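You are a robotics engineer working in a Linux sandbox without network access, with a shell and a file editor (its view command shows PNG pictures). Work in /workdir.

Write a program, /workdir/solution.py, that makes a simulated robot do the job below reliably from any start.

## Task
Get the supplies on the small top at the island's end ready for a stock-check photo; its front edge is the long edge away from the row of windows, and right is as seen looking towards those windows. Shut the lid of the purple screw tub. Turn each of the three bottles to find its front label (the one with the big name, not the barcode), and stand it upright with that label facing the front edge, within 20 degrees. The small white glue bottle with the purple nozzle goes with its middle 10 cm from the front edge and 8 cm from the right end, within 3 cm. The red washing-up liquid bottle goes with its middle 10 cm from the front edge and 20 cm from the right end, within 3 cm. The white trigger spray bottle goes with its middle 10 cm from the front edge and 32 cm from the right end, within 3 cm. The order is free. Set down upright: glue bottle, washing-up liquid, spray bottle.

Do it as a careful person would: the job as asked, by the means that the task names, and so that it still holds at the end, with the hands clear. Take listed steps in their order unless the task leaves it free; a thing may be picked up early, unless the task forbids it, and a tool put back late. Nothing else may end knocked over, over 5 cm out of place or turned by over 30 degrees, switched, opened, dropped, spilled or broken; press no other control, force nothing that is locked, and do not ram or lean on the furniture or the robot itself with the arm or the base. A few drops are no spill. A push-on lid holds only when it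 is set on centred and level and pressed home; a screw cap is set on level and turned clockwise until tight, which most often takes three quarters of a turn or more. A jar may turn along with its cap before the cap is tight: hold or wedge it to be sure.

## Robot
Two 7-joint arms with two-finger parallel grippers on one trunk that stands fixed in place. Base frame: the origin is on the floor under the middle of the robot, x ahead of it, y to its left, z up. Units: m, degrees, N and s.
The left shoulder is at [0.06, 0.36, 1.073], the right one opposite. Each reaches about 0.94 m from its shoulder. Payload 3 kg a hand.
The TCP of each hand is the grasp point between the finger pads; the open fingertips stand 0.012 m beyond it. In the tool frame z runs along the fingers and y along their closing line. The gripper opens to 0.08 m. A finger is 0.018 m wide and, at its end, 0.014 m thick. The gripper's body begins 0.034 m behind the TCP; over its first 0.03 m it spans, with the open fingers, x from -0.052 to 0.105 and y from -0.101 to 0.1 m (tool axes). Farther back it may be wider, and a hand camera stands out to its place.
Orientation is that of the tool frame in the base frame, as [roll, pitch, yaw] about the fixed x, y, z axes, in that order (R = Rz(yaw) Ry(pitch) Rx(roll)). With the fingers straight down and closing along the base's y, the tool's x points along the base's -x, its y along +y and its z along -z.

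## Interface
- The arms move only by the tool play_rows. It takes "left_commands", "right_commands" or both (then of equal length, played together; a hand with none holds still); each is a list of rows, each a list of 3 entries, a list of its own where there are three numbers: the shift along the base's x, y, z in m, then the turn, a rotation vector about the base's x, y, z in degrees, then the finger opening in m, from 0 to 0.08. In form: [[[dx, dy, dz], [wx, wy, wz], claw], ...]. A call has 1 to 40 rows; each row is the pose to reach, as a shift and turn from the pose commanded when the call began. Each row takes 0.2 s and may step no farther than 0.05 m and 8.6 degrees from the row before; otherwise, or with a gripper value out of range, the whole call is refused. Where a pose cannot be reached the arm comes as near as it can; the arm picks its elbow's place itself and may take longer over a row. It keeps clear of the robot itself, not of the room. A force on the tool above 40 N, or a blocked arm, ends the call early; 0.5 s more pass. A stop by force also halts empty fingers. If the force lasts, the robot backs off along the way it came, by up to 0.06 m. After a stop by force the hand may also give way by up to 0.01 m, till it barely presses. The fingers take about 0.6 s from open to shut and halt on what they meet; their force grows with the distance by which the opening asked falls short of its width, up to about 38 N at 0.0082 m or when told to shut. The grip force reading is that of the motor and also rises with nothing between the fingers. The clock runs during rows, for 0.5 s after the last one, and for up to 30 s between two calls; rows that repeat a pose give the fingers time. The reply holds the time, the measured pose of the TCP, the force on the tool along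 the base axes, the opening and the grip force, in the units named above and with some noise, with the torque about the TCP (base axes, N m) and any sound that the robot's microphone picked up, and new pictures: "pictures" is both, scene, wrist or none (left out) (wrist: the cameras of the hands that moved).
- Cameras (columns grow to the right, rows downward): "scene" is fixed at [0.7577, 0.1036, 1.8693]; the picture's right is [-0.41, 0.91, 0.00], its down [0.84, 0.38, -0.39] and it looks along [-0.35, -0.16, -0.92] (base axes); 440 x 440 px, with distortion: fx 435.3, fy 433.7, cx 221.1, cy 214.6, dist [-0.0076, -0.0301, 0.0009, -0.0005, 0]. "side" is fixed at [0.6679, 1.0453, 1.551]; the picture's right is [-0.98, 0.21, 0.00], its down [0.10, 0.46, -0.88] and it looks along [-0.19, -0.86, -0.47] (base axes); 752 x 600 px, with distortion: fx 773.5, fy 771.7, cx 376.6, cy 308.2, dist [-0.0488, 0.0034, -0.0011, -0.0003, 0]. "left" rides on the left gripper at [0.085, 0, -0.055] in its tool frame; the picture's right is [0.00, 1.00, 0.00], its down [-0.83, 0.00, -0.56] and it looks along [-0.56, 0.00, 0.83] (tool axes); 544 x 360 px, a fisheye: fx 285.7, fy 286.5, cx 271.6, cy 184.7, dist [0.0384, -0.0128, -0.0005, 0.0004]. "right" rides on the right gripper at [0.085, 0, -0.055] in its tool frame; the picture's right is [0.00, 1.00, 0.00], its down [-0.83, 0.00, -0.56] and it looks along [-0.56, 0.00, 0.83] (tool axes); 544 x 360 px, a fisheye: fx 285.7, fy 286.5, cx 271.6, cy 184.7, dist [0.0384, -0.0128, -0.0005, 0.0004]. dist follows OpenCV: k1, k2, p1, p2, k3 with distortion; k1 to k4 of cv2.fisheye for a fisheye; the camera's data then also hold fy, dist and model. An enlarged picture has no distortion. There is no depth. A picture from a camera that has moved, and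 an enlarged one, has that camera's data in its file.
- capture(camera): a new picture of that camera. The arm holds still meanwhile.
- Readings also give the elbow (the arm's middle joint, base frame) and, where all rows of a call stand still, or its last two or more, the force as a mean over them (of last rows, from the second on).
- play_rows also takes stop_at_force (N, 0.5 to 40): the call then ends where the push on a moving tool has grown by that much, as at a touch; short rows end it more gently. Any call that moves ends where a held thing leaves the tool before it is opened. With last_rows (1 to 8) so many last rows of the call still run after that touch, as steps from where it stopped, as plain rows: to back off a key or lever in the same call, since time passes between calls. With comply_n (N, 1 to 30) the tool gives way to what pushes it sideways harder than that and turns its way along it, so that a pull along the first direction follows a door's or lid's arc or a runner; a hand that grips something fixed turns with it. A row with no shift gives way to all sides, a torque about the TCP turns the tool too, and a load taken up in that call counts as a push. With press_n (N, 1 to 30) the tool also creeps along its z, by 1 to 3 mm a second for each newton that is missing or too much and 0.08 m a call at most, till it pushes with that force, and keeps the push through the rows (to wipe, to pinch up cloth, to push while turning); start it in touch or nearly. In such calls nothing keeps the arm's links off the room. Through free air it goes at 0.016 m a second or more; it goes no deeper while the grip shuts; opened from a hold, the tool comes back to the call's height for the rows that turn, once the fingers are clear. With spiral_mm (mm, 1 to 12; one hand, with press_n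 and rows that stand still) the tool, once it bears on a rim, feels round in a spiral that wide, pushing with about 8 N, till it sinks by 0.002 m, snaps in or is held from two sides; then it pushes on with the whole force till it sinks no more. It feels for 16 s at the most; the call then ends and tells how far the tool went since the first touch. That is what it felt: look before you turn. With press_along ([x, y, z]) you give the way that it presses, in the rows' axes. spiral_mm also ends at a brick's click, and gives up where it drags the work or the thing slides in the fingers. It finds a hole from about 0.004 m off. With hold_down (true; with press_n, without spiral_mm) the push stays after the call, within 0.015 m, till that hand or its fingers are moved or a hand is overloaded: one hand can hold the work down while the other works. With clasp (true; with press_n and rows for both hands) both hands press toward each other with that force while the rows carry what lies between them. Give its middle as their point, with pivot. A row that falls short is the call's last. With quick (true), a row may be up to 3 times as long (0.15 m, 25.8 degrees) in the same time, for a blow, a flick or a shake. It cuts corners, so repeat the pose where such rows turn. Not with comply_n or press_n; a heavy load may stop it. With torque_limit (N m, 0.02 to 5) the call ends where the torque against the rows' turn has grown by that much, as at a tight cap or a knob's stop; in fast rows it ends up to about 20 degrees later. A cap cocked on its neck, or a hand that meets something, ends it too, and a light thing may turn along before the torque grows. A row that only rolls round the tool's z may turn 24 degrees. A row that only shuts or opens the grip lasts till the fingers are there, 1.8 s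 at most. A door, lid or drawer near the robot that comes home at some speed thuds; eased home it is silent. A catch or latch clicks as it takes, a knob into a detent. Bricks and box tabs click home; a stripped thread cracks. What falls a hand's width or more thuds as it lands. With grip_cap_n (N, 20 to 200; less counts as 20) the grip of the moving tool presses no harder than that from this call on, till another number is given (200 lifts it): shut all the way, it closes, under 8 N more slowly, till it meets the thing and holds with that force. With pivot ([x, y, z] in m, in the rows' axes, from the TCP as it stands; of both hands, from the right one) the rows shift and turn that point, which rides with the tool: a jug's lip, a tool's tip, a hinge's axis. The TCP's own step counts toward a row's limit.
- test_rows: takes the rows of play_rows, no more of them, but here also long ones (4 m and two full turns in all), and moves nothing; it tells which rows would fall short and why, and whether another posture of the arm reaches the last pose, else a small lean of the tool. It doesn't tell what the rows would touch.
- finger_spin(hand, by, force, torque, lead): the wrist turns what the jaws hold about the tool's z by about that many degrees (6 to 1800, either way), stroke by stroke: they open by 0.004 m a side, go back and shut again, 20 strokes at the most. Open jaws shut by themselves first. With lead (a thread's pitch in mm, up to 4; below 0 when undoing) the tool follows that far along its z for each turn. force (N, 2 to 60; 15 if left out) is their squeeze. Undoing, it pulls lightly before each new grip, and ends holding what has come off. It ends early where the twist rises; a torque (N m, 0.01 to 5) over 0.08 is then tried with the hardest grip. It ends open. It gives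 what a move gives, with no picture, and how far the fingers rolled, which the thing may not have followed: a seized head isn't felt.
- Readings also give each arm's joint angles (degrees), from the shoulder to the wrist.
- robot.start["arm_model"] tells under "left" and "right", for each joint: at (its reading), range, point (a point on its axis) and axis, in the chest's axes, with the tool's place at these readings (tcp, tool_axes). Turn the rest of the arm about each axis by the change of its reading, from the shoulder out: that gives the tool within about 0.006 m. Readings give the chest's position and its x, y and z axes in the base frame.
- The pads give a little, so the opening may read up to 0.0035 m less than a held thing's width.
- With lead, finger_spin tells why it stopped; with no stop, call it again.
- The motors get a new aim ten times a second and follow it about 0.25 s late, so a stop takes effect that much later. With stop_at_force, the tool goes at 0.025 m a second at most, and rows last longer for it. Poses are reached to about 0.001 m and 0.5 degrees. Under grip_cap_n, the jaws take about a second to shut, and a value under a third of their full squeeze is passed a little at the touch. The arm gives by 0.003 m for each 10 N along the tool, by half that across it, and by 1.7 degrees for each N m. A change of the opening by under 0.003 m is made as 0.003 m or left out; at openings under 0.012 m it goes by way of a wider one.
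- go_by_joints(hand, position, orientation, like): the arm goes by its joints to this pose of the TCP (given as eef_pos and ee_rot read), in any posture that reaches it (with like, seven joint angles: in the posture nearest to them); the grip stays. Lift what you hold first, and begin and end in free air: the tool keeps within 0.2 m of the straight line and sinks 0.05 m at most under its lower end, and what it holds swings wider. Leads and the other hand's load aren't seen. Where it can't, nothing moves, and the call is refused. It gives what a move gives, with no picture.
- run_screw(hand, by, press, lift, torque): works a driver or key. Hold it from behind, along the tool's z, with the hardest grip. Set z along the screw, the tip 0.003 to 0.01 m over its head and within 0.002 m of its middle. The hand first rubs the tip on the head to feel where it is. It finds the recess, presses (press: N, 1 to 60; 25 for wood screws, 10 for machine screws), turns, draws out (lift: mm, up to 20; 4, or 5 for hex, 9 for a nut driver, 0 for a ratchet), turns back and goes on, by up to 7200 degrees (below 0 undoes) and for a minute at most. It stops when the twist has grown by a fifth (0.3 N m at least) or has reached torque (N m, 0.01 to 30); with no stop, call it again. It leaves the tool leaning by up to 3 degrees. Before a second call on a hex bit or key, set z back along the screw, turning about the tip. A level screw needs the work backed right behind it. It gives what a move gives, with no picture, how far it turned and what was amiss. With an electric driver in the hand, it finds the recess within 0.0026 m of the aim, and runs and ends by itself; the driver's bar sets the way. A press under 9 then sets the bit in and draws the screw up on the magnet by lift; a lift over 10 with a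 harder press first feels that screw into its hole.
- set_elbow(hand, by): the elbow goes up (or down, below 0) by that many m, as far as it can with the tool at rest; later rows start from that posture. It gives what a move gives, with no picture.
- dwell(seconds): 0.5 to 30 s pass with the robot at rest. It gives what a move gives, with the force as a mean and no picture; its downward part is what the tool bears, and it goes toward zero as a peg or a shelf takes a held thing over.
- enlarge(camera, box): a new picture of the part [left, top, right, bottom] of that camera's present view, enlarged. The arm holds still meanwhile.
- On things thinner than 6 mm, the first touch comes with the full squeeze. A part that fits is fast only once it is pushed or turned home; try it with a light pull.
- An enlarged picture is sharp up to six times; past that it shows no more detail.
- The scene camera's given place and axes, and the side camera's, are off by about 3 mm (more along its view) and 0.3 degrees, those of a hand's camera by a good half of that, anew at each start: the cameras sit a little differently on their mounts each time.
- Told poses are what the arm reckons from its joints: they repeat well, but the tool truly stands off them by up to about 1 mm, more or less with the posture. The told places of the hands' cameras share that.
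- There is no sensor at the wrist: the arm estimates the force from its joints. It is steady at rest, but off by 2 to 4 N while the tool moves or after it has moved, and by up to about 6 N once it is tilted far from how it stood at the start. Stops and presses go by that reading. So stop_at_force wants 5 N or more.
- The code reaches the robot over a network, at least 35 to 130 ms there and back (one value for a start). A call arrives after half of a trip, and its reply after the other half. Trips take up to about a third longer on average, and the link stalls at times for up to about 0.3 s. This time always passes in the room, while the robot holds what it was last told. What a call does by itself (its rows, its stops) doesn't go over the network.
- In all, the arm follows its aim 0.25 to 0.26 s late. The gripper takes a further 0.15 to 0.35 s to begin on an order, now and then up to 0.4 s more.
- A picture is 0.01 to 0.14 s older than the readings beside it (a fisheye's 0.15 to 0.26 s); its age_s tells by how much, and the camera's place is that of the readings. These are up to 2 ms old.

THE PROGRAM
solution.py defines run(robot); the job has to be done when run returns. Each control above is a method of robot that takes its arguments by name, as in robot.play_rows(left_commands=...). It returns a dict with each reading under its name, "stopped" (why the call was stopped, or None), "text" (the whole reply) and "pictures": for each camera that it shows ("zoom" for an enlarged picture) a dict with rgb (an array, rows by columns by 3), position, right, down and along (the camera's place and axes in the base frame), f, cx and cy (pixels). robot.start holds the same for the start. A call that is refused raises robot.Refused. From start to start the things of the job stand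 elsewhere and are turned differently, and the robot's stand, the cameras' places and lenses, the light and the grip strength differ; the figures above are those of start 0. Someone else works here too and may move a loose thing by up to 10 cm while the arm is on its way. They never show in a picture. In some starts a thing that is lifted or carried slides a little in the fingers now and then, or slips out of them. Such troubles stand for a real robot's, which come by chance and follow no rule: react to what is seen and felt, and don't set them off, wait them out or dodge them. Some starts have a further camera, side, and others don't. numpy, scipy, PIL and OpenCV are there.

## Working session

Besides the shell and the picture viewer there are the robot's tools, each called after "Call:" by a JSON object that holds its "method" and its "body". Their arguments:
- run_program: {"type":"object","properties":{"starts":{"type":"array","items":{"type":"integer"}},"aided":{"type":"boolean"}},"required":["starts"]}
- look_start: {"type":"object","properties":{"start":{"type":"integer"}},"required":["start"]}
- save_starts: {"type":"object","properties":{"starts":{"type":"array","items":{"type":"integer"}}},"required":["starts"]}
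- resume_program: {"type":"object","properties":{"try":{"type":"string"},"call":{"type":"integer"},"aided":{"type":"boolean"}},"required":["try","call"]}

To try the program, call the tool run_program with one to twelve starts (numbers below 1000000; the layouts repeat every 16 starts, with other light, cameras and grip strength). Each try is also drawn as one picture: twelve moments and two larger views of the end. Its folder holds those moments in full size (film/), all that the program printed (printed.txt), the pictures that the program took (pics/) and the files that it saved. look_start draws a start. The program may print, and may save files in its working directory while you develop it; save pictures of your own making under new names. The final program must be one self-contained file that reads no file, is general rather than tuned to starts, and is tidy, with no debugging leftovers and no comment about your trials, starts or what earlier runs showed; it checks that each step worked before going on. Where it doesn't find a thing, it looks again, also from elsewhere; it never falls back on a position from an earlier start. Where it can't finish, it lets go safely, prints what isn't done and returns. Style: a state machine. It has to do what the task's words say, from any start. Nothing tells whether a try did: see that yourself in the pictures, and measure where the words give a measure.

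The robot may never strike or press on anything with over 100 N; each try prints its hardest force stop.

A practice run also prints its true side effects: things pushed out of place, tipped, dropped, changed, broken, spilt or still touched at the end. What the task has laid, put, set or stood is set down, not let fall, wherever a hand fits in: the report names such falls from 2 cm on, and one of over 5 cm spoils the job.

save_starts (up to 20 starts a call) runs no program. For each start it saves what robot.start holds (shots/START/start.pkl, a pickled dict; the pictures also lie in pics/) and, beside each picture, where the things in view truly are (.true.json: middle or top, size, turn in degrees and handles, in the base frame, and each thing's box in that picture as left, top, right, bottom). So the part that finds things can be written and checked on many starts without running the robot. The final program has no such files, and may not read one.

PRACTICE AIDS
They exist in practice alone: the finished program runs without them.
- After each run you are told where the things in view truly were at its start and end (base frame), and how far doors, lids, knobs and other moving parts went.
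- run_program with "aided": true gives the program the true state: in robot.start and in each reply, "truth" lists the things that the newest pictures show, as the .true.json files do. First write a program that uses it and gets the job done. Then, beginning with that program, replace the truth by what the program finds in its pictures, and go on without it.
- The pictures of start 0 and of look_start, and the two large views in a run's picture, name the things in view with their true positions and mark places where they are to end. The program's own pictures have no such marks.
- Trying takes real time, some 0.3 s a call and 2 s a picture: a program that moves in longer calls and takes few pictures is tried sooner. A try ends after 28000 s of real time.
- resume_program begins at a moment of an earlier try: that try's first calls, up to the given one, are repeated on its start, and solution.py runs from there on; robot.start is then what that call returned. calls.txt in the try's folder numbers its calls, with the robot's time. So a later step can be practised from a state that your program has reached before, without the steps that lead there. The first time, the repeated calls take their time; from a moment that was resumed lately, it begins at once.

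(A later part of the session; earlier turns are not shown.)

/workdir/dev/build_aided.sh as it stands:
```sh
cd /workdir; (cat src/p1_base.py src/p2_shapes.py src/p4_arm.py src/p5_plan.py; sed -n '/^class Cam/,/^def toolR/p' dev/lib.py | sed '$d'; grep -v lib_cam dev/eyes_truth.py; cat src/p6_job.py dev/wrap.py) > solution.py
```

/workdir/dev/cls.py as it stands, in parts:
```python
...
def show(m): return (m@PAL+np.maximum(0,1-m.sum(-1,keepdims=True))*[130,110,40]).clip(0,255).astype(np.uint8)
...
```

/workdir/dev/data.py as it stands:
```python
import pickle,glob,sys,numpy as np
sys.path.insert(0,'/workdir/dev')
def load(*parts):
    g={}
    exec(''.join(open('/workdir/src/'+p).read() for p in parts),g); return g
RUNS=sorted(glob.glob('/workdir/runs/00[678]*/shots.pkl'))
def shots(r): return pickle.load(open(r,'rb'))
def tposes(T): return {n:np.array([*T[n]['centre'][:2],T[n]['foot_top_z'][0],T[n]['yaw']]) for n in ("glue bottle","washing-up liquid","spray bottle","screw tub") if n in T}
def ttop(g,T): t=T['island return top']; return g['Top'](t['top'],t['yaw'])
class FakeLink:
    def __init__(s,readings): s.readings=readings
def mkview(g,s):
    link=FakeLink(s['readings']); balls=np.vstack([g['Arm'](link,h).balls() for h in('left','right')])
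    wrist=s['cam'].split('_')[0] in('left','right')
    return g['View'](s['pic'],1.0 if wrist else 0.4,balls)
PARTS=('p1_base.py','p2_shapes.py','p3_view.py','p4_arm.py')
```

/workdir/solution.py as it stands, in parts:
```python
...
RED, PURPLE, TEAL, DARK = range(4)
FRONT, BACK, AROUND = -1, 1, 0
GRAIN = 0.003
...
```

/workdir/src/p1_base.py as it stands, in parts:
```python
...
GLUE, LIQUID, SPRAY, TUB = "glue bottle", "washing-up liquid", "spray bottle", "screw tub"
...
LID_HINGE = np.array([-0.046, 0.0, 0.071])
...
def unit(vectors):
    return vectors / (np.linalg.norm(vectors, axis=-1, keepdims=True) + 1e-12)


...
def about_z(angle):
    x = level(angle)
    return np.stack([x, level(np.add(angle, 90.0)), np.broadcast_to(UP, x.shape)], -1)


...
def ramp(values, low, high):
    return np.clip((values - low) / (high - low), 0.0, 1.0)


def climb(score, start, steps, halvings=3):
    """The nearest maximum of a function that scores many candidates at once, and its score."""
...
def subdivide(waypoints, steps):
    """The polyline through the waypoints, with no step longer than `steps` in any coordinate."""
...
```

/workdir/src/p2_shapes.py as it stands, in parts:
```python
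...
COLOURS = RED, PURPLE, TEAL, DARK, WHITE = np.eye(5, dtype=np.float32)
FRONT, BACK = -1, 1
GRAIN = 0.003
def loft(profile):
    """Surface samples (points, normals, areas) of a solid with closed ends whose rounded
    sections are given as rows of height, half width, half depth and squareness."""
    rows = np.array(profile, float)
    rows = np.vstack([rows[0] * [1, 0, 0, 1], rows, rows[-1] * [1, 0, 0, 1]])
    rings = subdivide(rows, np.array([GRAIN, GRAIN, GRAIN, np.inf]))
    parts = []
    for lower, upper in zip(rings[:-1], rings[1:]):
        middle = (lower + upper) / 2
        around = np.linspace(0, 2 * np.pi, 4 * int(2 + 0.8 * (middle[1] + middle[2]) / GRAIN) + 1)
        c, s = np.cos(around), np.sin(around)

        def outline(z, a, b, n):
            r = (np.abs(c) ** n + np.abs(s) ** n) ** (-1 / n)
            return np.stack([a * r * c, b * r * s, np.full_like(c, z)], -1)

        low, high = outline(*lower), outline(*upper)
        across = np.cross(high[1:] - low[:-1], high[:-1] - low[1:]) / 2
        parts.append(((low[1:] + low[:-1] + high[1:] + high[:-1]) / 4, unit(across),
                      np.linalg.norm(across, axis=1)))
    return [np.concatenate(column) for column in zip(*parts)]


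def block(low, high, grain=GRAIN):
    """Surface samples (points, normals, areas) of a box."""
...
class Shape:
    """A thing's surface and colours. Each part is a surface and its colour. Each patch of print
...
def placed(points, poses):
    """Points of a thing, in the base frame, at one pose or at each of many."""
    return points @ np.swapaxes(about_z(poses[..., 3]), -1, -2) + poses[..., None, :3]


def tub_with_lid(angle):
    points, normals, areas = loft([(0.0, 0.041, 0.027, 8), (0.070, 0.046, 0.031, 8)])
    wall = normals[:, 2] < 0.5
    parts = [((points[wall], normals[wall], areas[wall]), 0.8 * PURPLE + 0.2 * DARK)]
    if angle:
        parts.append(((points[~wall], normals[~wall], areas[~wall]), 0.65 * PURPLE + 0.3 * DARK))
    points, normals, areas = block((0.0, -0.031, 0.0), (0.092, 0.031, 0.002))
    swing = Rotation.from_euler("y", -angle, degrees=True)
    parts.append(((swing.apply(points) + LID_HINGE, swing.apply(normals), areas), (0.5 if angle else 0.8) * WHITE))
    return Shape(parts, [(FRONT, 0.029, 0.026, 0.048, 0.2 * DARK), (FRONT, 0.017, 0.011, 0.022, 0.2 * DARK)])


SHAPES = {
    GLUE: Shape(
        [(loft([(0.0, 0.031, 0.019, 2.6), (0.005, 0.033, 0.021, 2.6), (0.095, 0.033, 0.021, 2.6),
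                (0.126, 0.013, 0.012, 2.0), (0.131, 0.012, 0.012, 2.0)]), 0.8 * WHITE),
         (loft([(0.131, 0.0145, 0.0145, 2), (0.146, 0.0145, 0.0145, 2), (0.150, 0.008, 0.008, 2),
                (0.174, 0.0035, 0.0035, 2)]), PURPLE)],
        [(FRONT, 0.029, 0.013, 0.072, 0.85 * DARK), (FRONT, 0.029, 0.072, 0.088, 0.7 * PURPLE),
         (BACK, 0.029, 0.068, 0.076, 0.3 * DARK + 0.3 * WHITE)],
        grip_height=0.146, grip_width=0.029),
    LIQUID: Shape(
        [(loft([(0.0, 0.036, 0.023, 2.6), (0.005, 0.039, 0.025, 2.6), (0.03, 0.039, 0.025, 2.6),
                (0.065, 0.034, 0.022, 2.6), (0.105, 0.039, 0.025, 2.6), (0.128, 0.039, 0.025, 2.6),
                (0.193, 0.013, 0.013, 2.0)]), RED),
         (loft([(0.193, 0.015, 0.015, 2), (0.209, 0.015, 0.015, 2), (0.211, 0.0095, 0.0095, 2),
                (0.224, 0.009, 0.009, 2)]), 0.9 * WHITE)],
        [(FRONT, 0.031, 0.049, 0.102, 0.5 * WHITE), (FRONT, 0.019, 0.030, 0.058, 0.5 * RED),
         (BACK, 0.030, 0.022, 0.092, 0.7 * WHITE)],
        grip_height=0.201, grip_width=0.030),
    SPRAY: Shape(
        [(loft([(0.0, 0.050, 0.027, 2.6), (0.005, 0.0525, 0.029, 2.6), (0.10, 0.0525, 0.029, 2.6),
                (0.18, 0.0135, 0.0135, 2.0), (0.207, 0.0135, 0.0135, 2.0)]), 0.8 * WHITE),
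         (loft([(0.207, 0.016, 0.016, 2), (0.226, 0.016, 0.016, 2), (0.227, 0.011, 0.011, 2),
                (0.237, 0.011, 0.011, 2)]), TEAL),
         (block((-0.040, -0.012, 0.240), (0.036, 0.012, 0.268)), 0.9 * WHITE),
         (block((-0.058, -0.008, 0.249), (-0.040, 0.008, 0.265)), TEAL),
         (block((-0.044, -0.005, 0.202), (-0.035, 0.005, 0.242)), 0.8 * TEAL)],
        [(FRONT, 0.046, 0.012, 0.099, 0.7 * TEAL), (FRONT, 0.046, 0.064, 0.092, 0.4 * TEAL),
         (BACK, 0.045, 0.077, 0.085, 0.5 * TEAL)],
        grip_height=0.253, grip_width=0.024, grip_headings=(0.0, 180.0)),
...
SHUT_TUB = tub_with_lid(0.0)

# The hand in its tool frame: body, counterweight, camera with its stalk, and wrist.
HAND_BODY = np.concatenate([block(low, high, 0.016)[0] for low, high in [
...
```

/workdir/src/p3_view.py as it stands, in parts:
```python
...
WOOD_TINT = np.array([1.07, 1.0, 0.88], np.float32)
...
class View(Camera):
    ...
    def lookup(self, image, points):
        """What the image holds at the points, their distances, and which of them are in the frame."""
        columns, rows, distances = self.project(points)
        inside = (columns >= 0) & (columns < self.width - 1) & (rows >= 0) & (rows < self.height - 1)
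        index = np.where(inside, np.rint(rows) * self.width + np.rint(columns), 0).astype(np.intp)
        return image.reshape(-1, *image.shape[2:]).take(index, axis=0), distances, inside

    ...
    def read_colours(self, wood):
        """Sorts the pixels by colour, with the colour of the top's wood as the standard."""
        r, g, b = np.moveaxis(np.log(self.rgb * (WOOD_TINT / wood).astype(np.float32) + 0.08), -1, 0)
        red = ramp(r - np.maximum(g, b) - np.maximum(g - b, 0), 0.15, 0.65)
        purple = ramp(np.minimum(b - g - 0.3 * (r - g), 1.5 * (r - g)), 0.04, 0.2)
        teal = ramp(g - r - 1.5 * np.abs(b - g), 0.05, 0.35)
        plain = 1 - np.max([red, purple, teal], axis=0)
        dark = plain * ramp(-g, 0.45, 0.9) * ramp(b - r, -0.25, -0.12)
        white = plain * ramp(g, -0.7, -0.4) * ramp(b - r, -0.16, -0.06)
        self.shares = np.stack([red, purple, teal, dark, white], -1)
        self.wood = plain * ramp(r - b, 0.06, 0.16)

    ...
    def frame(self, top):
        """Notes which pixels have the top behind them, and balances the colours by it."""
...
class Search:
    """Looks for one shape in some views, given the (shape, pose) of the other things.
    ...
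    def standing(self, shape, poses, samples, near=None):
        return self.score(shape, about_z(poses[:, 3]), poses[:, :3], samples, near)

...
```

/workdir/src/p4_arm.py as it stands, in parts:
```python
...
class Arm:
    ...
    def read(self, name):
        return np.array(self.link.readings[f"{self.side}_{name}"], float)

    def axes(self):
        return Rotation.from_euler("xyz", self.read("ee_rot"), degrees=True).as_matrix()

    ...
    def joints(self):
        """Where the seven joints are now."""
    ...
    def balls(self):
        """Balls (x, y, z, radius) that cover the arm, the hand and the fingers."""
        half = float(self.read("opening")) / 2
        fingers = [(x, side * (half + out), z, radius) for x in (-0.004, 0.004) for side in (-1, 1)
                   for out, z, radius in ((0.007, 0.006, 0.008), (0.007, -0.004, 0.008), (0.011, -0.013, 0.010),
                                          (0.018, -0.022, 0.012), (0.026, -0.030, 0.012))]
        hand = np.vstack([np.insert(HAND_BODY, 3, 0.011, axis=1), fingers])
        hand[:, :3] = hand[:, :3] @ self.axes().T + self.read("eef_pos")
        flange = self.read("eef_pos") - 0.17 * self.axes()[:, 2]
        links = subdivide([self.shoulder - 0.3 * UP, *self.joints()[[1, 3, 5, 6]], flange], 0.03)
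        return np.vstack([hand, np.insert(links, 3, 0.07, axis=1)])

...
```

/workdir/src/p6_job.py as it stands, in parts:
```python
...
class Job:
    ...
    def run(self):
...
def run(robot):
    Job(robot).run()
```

```bash
cd /workdir/dev; cat > t_paint.py <<'E'
from data import *
import cv2
from cls import show
g=load(*PARTS); globals().update({k:v for k,v in g.items() if not k.startswith('__')})
acc={}
for r in RUNS[2:]:
    for s in shots(r):
        if not((s['tag']=='survey' and s['cam'] in('left_zoom','right_zoom') and s['n'] in(1,3,5)) or s['tag']=='front'): continue
        T=s['truth']; top=ttop(g,T); P=tposes(T); v=mkview(g,s).frame(top); sh=dict(SHAPES)
        if T['screw tub lid']['now']<5: sh[TUB]=SHUT_TUB
        for name in P:
            se=Search([v],[(sh[k],p) for k,p in P.items() if k!=name]); S=sh[name]
            b,_=climb(lambda o:se.standing(S,P[name]+np.c_[o@v.axes[:,:2].T,o[:,0]*0],slice(None,None,3),P[name][:3]),[0,0],[.002,.002],1)
            p=P[name]+[*(v.axes[:,:2]@np.clip(b,-.006,.006)),0]
            q=placed(S.points,p); n=S.normals@about_z(p[3]).T; f,d,ins=v.lookup(se.layers[0],q)
            w=np.maximum(0,np.sum(n*unit(v.place-q),1))*(ins&(d<f[:,10]))
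            a=acc.setdefault(name+('shut' if S is SHUT_TUB else ''),[S,0,0]); a[1]=a[1]+w[:,None]*f[:,:5]; a[2]=a[2]+w
img=np.full((580,1900,3),60,np.uint8); x0=10
for n,(S,M,W) in acc.items():
    print(n); up=S.normals[:,2]>0.9
    keys,inv=np.unique(np.c_[S.paint,S.points[:,2]//0.05*0.05*(S.paint[:,4]>0.75),up*('tub' in n)],axis=0,return_inverse=True)
    for k,key in enumerate(keys):
        m=inv.ravel()==k
        if W[m].sum()>0: print('  ',key.round(2),m.sum(),(M[m].sum(0)/W[m].sum()).round(2))
    C=show(M/np.maximum(W,1e-6)[:,None]); w=np.abs(S.points[:,0]).max()
    for face in(-1,1):
        for k in np.flatnonzero((S.normals[:,1]*face>0.05)&(W>0.5)):
            x,y,z=S.points[k]; u=int(x0+(w-face*x)*2000); v=int(560-z*2000); cv2.rectangle(img,(u-3,v-3),(u+3,v+3),C[k].tolist(),-1)
        x0+=int(w*4000)+5
cv2.imwrite('../view/a.png',img[...,::-1])
E
export OMP_NUM_THREADS=1; time python t_paint.py
```

```text
glue bottle
   [0.  0.  0.  0.  0.8 0.  0. ] 1204 [0.   0.   0.   0.01 0.51]
   [0.   0.   0.   0.   0.8  0.05 0.  ] 764 [0.   0.   0.   0.   0.75]
   [0.  0.  0.  0.  0.8 0.1 0. ] 548 [0.   0.22 0.   0.   0.73]
   [0.  0.  0.  0.3 0.3 0.  0. ] 60 [0.   0.   0.   0.11 0.6 ]
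   [0.   0.   0.   0.85 0.   0.   0.  ] 380 [0.   0.04 0.   0.63 0.08]
   [0.  0.7 0.  0.  0.  0.  0. ] 120 [0.   0.36 0.   0.05 0.49]
   [0. 1. 0. 0. 0. 0. 0.] 544 [0.   0.87 0.   0.   0.12]
washing-up liquid
   [0.  0.  0.  0.  0.5 0.  0. ] 336 [0.02 0.   0.   0.   0.14]
   [0.  0.  0.  0.  0.7 0.  0. ] 470 [0.   0.   0.   0.   0.56]
   [0.   0.   0.   0.   0.9  0.15 0.  ] 232 [0.07 0.   0.   0.   0.43]
   [0.  0.  0.  0.  0.9 0.2 0. ] 356 [0.   0.   0.   0.   0.91]
   [0.5 0.  0.  0.  0.  0.  0. ] 120 [0.57 0.02 0.   0.01 0.01]
   [1. 0. 0. 0. 0. 0. 0.] 4066 [0.78 0.   0.   0.   0.04]
spray bottle
   [0.  0.  0.  0.  0.8 0.  0. ] 1996 [0.   0.   0.   0.02 0.38]
   [0.   0.   0.   0.   0.8  0.05 0.  ] 1010 [0.   0.   0.02 0.01 0.58]
   [0.  0.  0.  0.  0.8 0.1 0. ] 1268 [0.   0.   0.   0.   0.78]
   [0.   0.   0.   0.   0.8  0.15 0.  ] 712 [0.   0.   0.02 0.   0.78]
   [0.  0.  0.  0.  0.8 0.2 0. ] 176 [0.   0.   0.65 0.02 0.27]
   [0.  0.  0.  0.  0.9 0.2 0. ] 480 [0.   0.   0.11 0.02 0.67]
   [0.   0.   0.   0.   0.9  0.25 0.  ] 616 [0.   0.   0.04 0.02 0.79]
   [0.  0.  0.4 0.  0.  0.  0. ] 252 [0.   0.   0.12 0.04 0.47]
   [0.  0.  0.5 0.  0.  0.  0. ] 78 [0.   0.   0.14 0.05 0.72]
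   [0.  0.  0.7 0.  0.  0.  0. ] 588 [0.   0.   0.29 0.14 0.24]
   [0.  0.  0.8 0.  0.  0.  0. ] 220 [0.   0.   0.65 0.04 0.25]
   [0. 0. 1. 0. 0. 0. 0.] 908 [0.   0.   0.58 0.03 0.32]
screw tub
   [0.  0.  0.  0.  0.5 0.  0. ] 1385 [0.   0.   0.   0.02 0.56]
   [0.  0.  0.  0.  0.5 0.  1. ] 21 [0.   0.   0.   0.01 0.58]
   [0.  0.  0.  0.2 0.  0.  0. ] 152 [0.   0.   0.   0.06 0.  ]
   [0.   0.65 0.   0.3  0.   0.   1.  ] 752 [0.   0.69 0.   0.22 0.02]
   [0.  0.8 0.  0.2 0.  0.  0. ] 2440 [0.01 0.4  0.   0.39 0.02]
screw tubshut
   [0.   0.   0.   0.   0.8  0.05 0.  ] 755 [0.   0.04 0.   0.12 0.68]
   [0.   0.   0.   0.   0.8  0.05 1.  ] 651 [0.   0.   0.   0.   0.92]
   [0.  0.  0.  0.2 0.  0.  0. ] 152 [0.01 0.   0.   0.03 0.  ]
   [0.  0.8 0.  0.2 0.  0.  0. ] 2440 [0.02 0.25 0.   0.35 0.02]
real	0m15.101s
user	0m14.711s
sys	0m0.352s
```

View /workdir/view/a.png

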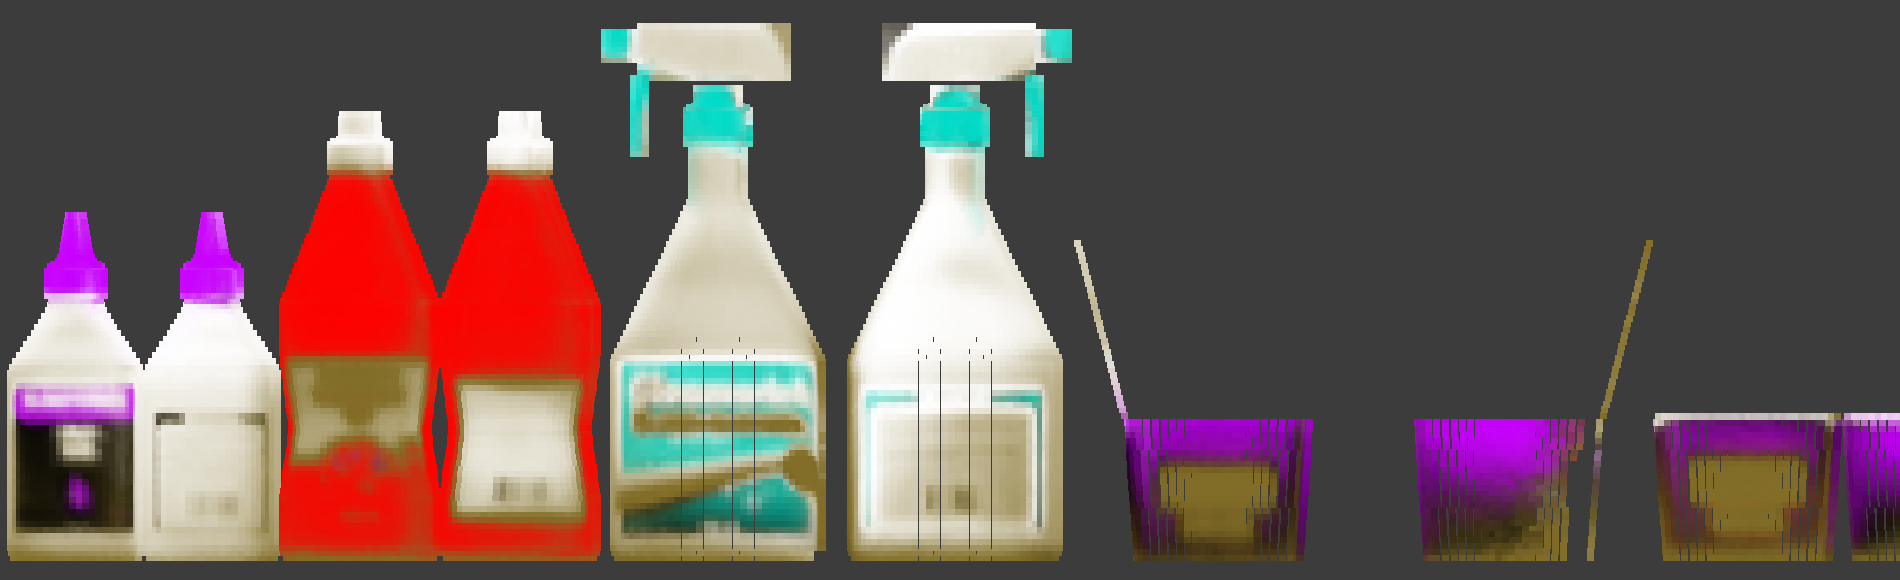

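```bash
cd /workdir/dev; python - <<'E'
from data import *
g=load(*PARTS); globals().update({k:v for k,v in g.items() if not k.startswith('__')})
R=pickle.load(open('/tmp/col.pkl','rb'))
# col.pkl indices refer to the old shapes: rebuild
import subprocess; subprocess.run('python colstat.py',shell=True)
R=pickle.load(open('/tmp/col.pkl','rb'))
def st(tag,name,sel):
    X=np.concatenate([np.log(c[sel(SHAPES[name].points[i],SHAPES[name].normals[i])]/r['wood']*WOOD_TINT+0.08) for r in R if not r['cam'].startswith('sc') for i,c in [r['things'][name]]])
    print(f'{tag:16s}',len(X),*[np.percentile(v,[10,50,90]).round(2) for v in (X[:,0]-X[:,1],X[:,2]-X[:,1],X[:,1])])
X=np.concatenate([np.log(r['woodpx']/r['wood']*WOOD_TINT+0.08) for r in R]); print('wood',*[np.percentile(v,[1,10,50,90,99]).round(2) for v in (X[:,0]-X[:,1],X[:,2]-X[:,1],X[:,1])])
for a,b in((0.003,.02),(.02,.04),(.04,.066)): st(f'tub {a}',TUB,lambda p,n:(p[:,2]>a)&(p[:,2]<b)&(n[:,1]>-.5)&(n[:,0]>-.5))
st('tub front',TUB,lambda p,n:(p[:,2]>.052)&(p[:,2]<.066)&(n[:,1]<-.5))
st('lid',TUB,lambda p,n:(p[:,2]>.1))
st('nozzle',GLUE,lambda p,n:(p[:,2]>.134)&(p[:,2]<.15))
st('glue dark',GLUE,lambda p,n:(p[:,2]>.02)&(p[:,2]<.066)&(p[:,1]<0)&(abs(p[:,0])>.012)&(abs(p[:,0])<.025))
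st('glue band',GLUE,lambda p,n:(p[:,2]>.075)&(p[:,2]<.086)&(p[:,1]<0)&(abs(p[:,0])<.025))
st('glue white lo',GLUE,lambda p,n:(p[:,2]>.035)&(p[:,2]<.06)&(p[:,1]>0)&(abs(p[:,0])<.02))
st('glue white hi',GLUE,lambda p,n:(p[:,2]>.095)&(p[:,2]<.12))
st('teal lo',SPRAY,lambda p,n:(p[:,2]>.015)&(p[:,2]<.028)&(p[:,1]<0)&(abs(p[:,0])<.04))
st('teal mid',SPRAY,lambda p,n:(p[:,2]>.054)&(p[:,2]<.061)&(p[:,1]<0)&(abs(p[:,0])<.04))
st('teal text',SPRAY,lambda p,n:(p[:,2]>.066)&(p[:,2]<.095)&(p[:,1]<0)&(abs(p[:,0])<.04))
st('collar',SPRAY,lambda p,n:(p[:,2]>.21)&(p[:,2]<.222)&(abs(p[:,0])<.012))
st('spray white',SPRAY,lambda p,n:(p[:,2]>.11)&(p[:,2]<.17))
st('red lo',LIQUID,lambda p,n:(p[:,2]>.004)&(p[:,2]<.018))
st('red hi',LIQUID,lambda p,n:(p[:,2]>.11)&(p[:,2]<.18))
st('wash text',LIQUID,lambda p,n:(p[:,2]>.066)&(p[:,2]<.098)&(p[:,1]<0)&(abs(p[:,0])<.025))
E
```

```text
128
wood [0.02 0.05 0.06 0.08 0.11] [-0.16 -0.14 -0.12 -0.09 -0.05] [-0.49 -0.09  0.08  0.18  0.29]
tub 0.003        2565 [0.21 0.28 0.32] [0.05 0.17 0.27] [-1.34 -1.17 -0.89]
tub 0.02         3857 [0.25 0.3  0.33] [0.16 0.23 0.29] [-1.18 -1.06 -0.78]
tub 0.04         5823 [0.2  0.27 0.32] [0.16 0.22 0.3 ] [-1.13 -0.95 -0.61]
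tub front        2849 [0.25 0.32 0.36] [0.19 0.26 0.32] [-1.47 -1.33 -1.09]
lid              24099 [0.04 0.07 0.1 ] [-0.07 -0.03  0.01] [-0.53 -0.21  0.01]
nozzle           8827 [0.13 0.29 0.38] [0.23 0.52 0.65] [-1.18 -0.83 -0.38]
glue dark        2269 [-0.02  0.03  0.07] [-0.08 -0.02  0.05] [-1.18 -1.05 -0.89]
glue band        1303 [0.05 0.1  0.24] [0.03 0.12 0.39] [-0.92 -0.33  0.11]
glue white lo    2357 [0.01 0.03 0.06] [-0.08 -0.05 -0.02] [-0.16  0.04  0.24]
glue white hi    18633 [-0.01  0.01  0.03] [-0.05 -0.02 -0.  ] [-0.05  0.14  0.31]
teal lo          1766 [-0.44 -0.26 -0.08] [-0.1  -0.04  0.  ] [-1.04 -0.78 -0.51]
teal mid         701 [-0.71 -0.46 -0.24] [-0.1  -0.02  0.02] [-0.65 -0.45 -0.17]
teal text        3280 [-0.48 -0.11  0.04] [-0.38 -0.03  0.01] [-0.69 -0.33  0.12]
collar           2362 [-0.85 -0.68 -0.38] [-0.04 -0.01  0.02] [-0.87 -0.63 -0.22]
spray white      37376 [0.   0.02 0.05] [-0.06 -0.03 -0.01] [-0.19 -0.02  0.24]
red lo           7396 [0.45 0.82 0.98] [-0.2  -0.16 -0.12] [-1.48 -1.28 -0.94]
red hi           43048 [0.77 1.09 1.27] [-0.17 -0.11 -0.04] [-1.51 -1.3  -0.94]
wash text        4188 [0.02 0.11 0.31] [-0.11 -0.07 -0.04] [-0.55 -0.1   0.13]
```

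```bash
cd /workdir; python - <<'E'
s=open('src/p3_view.py').read()
a=s.index('        red = ramp'); b=s.index('        self.shares =')
s=s[:a]+'''        red = ramp(r - np.maximum(g, b) - np.maximum(g - b, 0), 0.12, 0.42)
        purple = ramp(np.minimum(b - g - 0.1 * (r - g), 1.2 * (r - g)), 0.03, 0.14)
        teal = ramp(g - r - np.maximum(1.5 * (b - g), 0.3 * (g - b)), 0.02, 0.22)
        plain = 1 - np.max([red, purple, teal], axis=0)
        dark = plain * ramp(-g, 0.35, 0.8) * ramp(b - r, -0.2, -0.1)
        white = plain * ramp(g, -0.65, -0.35) * ramp(b - r, -0.16, -0.06)
'''+s[b:]
open('src/p3_view.py','w').write(s)
s=open('src/p2_shapes.py').read()
s=s.replace('''    """Surface samples (points, normals, areas) of a solid with closed ends whose rounded
    sections are given as rows of height, half width, half depth and squareness."""
    rows = np.array(profile, float)
    rows = np.vstack([rows[0] * [1, 0, 0, 1], rows, rows[-1] * [1, 0, 0, 1]])
    rings = subdivide(rows, np.array([GRAIN, GRAIN, GRAIN, np.inf]))
''','''    """Samples (points, normals, areas) of a surface whose rounded sections are given as rows of
    height, half width, half depth and squareness."""
    rings = subdivide(profile, np.array([GRAIN, GRAIN, GRAIN, np.inf]))
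''').replace("FRONT, BACK = -1, 1","FRONT, BACK, AROUND = -1, 1, 0")
a=s.index('def tub_with_lid'); b=s.index('# The hand in its tool frame')
s=s[:a]+'''def tub_with_lid(angle):
    parts = [(loft([(0.0, 0.041, 0.027, 8), (0.070, 0.046, 0.031, 8)]), 0.8 * PURPLE)]
    if angle:
        parts.append((loft([(0.070, 0.046, 0.031, 8), (0.070, 0, 0, 8)]), 0.7 * PURPLE + 0.2 * DARK))
    points, normals, areas = block((0.0, -0.031, 0.0), (0.092, 0.031, 0.002))
    swing = Rotation.from_euler("y", -angle, degrees=True)
    parts.append(((swing.apply(points) + LID_HINGE, swing.apply(normals), areas), (0.55 if angle else 0.9) * WHITE))
    return Shape(parts, [(AROUND, 0.05, 0.0, 0.015, 0.4 * PURPLE), (FRONT, 0.029, 0.026, 0.048, 0 * WHITE),
                         (FRONT, 0.018, 0.008, 0.026, 0 * WHITE)])


SHAPES = {
    GLUE: Shape(
        [(loft([(0.0, 0.031, 0.019, 2.6), (0.005, 0.033, 0.021, 2.6), (0.095, 0.033, 0.021, 2.6),
                (0.126, 0.013, 0.012, 2.0), (0.131, 0.012, 0.012, 2.0)]), 0.8 * WHITE),
         (loft([(0.131, 0.0145, 0.0145, 2), (0.146, 0.0145, 0.0145, 2), (0.150, 0.008, 0.008, 2),
                (0.174, 0.0035, 0.0035, 2), (0.174, 0, 0, 2)]), PURPLE)],
        [(AROUND, 0.04, 0.0, 0.03, 0.4 * WHITE), (FRONT, 0.029, 0.013, 0.072, 0.8 * DARK),
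         (FRONT, 0.009, 0.050, 0.068, 0.4 * WHITE), (FRONT, 0.029, 0.072, 0.088, 0.55 * PURPLE + 0.3 * WHITE)],
        grip_height=0.146, grip_width=0.029),
    LIQUID: Shape(
        [(loft([(0.0, 0.036, 0.023, 2.6), (0.005, 0.039, 0.025, 2.6), (0.03, 0.039, 0.025, 2.6),
                (0.065, 0.034, 0.022, 2.6), (0.105, 0.039, 0.025, 2.6), (0.128, 0.039, 0.025, 2.6),
                (0.193, 0.013, 0.013, 2.0)]), RED),
         (loft([(0.193, 0.015, 0.015, 2), (0.209, 0.015, 0.015, 2), (0.211, 0.0095, 0.0095, 2),
                (0.224, 0.009, 0.009, 2), (0.224, 0, 0, 2)]), 0.9 * WHITE)],
        [(FRONT, 0.031, 0.049, 0.101, 0.2 * WHITE), (FRONT, 0.017, 0.030, 0.058, 0.7 * RED),
         (BACK, 0.030, 0.022, 0.092, 0.6 * WHITE)],
        grip_height=0.201, grip_width=0.030),
    SPRAY: Shape(
        [(loft([(0.0, 0.050, 0.027, 2.6), (0.005, 0.0525, 0.029, 2.6), (0.10, 0.0525, 0.029, 2.6),
                (0.18, 0.0135, 0.0135, 2.0), (0.207, 0.0135, 0.0135, 2.0)]), 0.8 * WHITE),
         (loft([(0.207, 0.016, 0.016, 2), (0.225, 0.016, 0.016, 2), (0.228, 0.011, 0.011, 2),
                (0.237, 0.011, 0.011, 2)]), 0.9 * TEAL),
         (block((-0.040, -0.012, 0.240), (0.035, 0.012, 0.268)), 0.8 * WHITE),
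         (block((-0.058, -0.008, 0.249), (-0.042, 0.008, 0.265)), 0.9 * TEAL),
         (block((-0.044, -0.005, 0.202), (-0.036, 0.005, 0.242)), 0.7 * TEAL)],
        [(AROUND, 0.06, 0.0, 0.04, 0.4 * WHITE), (FRONT, 0.046, 0.012, 0.099, 0.75 * TEAL),
         (FRONT, 0.041, 0.064, 0.092, 0.3 * TEAL + 0.3 * WHITE), (FRONT, 0.046, 0.030, 0.047, 0.3 * TEAL),
         (BACK, 0.045, 0.077, 0.085, 0.35 * TEAL + 0.5 * WHITE)],
        grip_height=0.253, grip_width=0.024, grip_headings=(0.0, 180.0)),
    TUB: tub_with_lid(105.0),
}
SHUT_TUB = tub_with_lid(0.0)

'''+s[b:]
open('src/p2_shapes.py','w').write(s)
s=open('src/p4_arm.py').read()
s=s.replace("*self.joints()[[1, 3, 5, 6]], flange], 0.03)","*self.joints()[1:], flange], 0.03)").replace("np.insert(links, 3, 0.07, axis=1)","np.insert(links, 3, 0.08, axis=1)")
open('src/p4_arm.py','w').write(s)
E
cd dev; export OMP_NUM_THREADS=1 OPENBLAS_NUM_THREADS=1; python t_paint.py;  python t_find.py 2 18 | tail -4
```

```text
glue bottle
   [0.  0.  0.  0.  0.4 0.  0. ] 572 [0.   0.   0.   0.04 0.45]
   [0.  0.  0.  0.  0.8 0.  0. ] 308 [0.   0.   0.   0.01 0.59]
   [0.   0.   0.   0.   0.8  0.05 0.  ] 824 [0.   0.01 0.   0.01 0.74]
   [0.  0.  0.  0.  0.8 0.1 0. ] 472 [0.   0.04 0.   0.   0.9 ]
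   [0.  0.  0.  0.8 0.  0.  0. ] 344 [0.   0.08 0.   0.6  0.03]
   [0.   0.55 0.   0.   0.3  0.   0.  ] 120 [0.   0.53 0.   0.04 0.36]
   [0. 1. 0. 0. 0. 0. 0.] 440 [0.   0.91 0.   0.   0.08]
washing-up liquid
   [0.  0.  0.  0.  0.2 0.  0. ] 342 [0.05 0.   0.   0.   0.14]
   [0.  0.  0.  0.  0.6 0.  0. ] 470 [0.01 0.   0.   0.01 0.56]
   [0.   0.   0.   0.   0.9  0.15 0.  ] 120 [0.09 0.   0.   0.   0.45]
   [0.  0.  0.  0.  0.9 0.2 0. ] 356 [0.  0.  0.  0.  0.9]
   [0.7 0.  0.  0.  0.  0.  0. ] 100 [0.8  0.18 0.   0.   0.01]
   [1. 0. 0. 0. 0. 0. 0.] 3532 [0.89 0.   0.   0.   0.  ]
spray bottle
   [0.  0.  0.  0.  0.4 0.  0. ] 1004 [0.   0.   0.02 0.03 0.34]
   [0.  0.  0.  0.  0.8 0.  0. ] 192 [0.   0.   0.04 0.01 0.44]
   [0.   0.   0.   0.   0.8  0.05 0.  ] 1010 [0.   0.   0.05 0.01 0.55]
   [0.  0.  0.  0.  0.8 0.1 0. ] 1268 [0.   0.   0.   0.   0.78]
   [0.   0.   0.   0.   0.8  0.15 0.  ] 712 [0.   0.   0.03 0.   0.78]
   [0.  0.  0.  0.  0.8 0.2 0. ] 552 [0.   0.   0.16 0.02 0.64]
   [0.   0.   0.   0.   0.8  0.25 0.  ] 616 [0.   0.   0.05 0.02 0.79]
   [0.  0.  0.3 0.  0.  0.  0. ] 168 [0.   0.   0.28 0.04 0.13]
   [0.  0.  0.3 0.  0.3 0.  0. ] 216 [0.   0.   0.27 0.03 0.34]
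   [0.   0.   0.35 0.   0.5  0.   0.  ] 78 [0.   0.   0.41 0.03 0.51]
   [0.  0.  0.7 0.  0.  0.  0. ] 220 [0.   0.   0.8  0.02 0.14]
   [0.   0.   0.75 0.   0.   0.   0.  ] 456 [0.   0.   0.61 0.09 0.14]
   [0.  0.  0.9 0.  0.  0.  0. ] 648 [0.   0.   0.79 0.02 0.16]
screw tub
   [0. 0. 0. 0. 0. 0. 0.] 172 [0.02 0.01 0.   0.02 0.  ]
   [0.   0.   0.   0.   0.55 0.   0.  ] 1385 [0.   0.   0.   0.05 0.54]
   [0.   0.   0.   0.   0.55 0.   1.  ] 21 [0.   0.   0.   0.01 0.58]
   [0.  0.4 0.  0.  0.  0.  0. ] 380 [0.05 0.28 0.   0.18 0.01]
   [0.  0.7 0.  0.2 0.  0.  1. ] 752 [0.   0.79 0.   0.13 0.02]
   [0.  0.8 0.  0.  0.  0.  0. ] 1448 [0.02 0.81 0.   0.06 0.01]
screw tubshut
   [0. 0. 0. 0. 0. 0. 0.] 172 [0.03 0.01 0.   0.01 0.  ]
   [0.   0.   0.   0.   0.9  0.05 0.  ] 755 [0.01 0.21 0.   0.09 0.56]
   [0.   0.   0.   0.   0.9  0.05 1.  ] 651 [0.   0.01 0.   0.01 0.92]
   [0.  0.4 0.  0.  0.  0.  0. ] 380 [0.06 0.14 0.   0.08 0.  ]
   [0.  0.8 0.  0.  0.  0.  0. ] 1448 [0.05 0.63 0.   0.07 0.01]
glue bottle pos [2.1 6.6 7.9] yaw [ 2.8  6.8 14. ] lead [ 5.4  8.5 18. ] q [0.22 0.44 0.62]
washing-up liquid pos [2.7 5.3 8.4] yaw [1.5 5.2 7.5] lead [ 4.9 14.4 30.1] q [0.64 0.7  0.74]
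spray bottle pos [3.9 5.9 9.5] yaw [2.2 5.  5.5] lead [13.6 26.9 51.2] q [0.21 0.42 0.69]
screw tub pos [  2.9   5.3 198.9] yaw [  1.8   7.7 179.5] lead [ 0.5  1.1 10.4] q [-1.    0.56  0.87]
```

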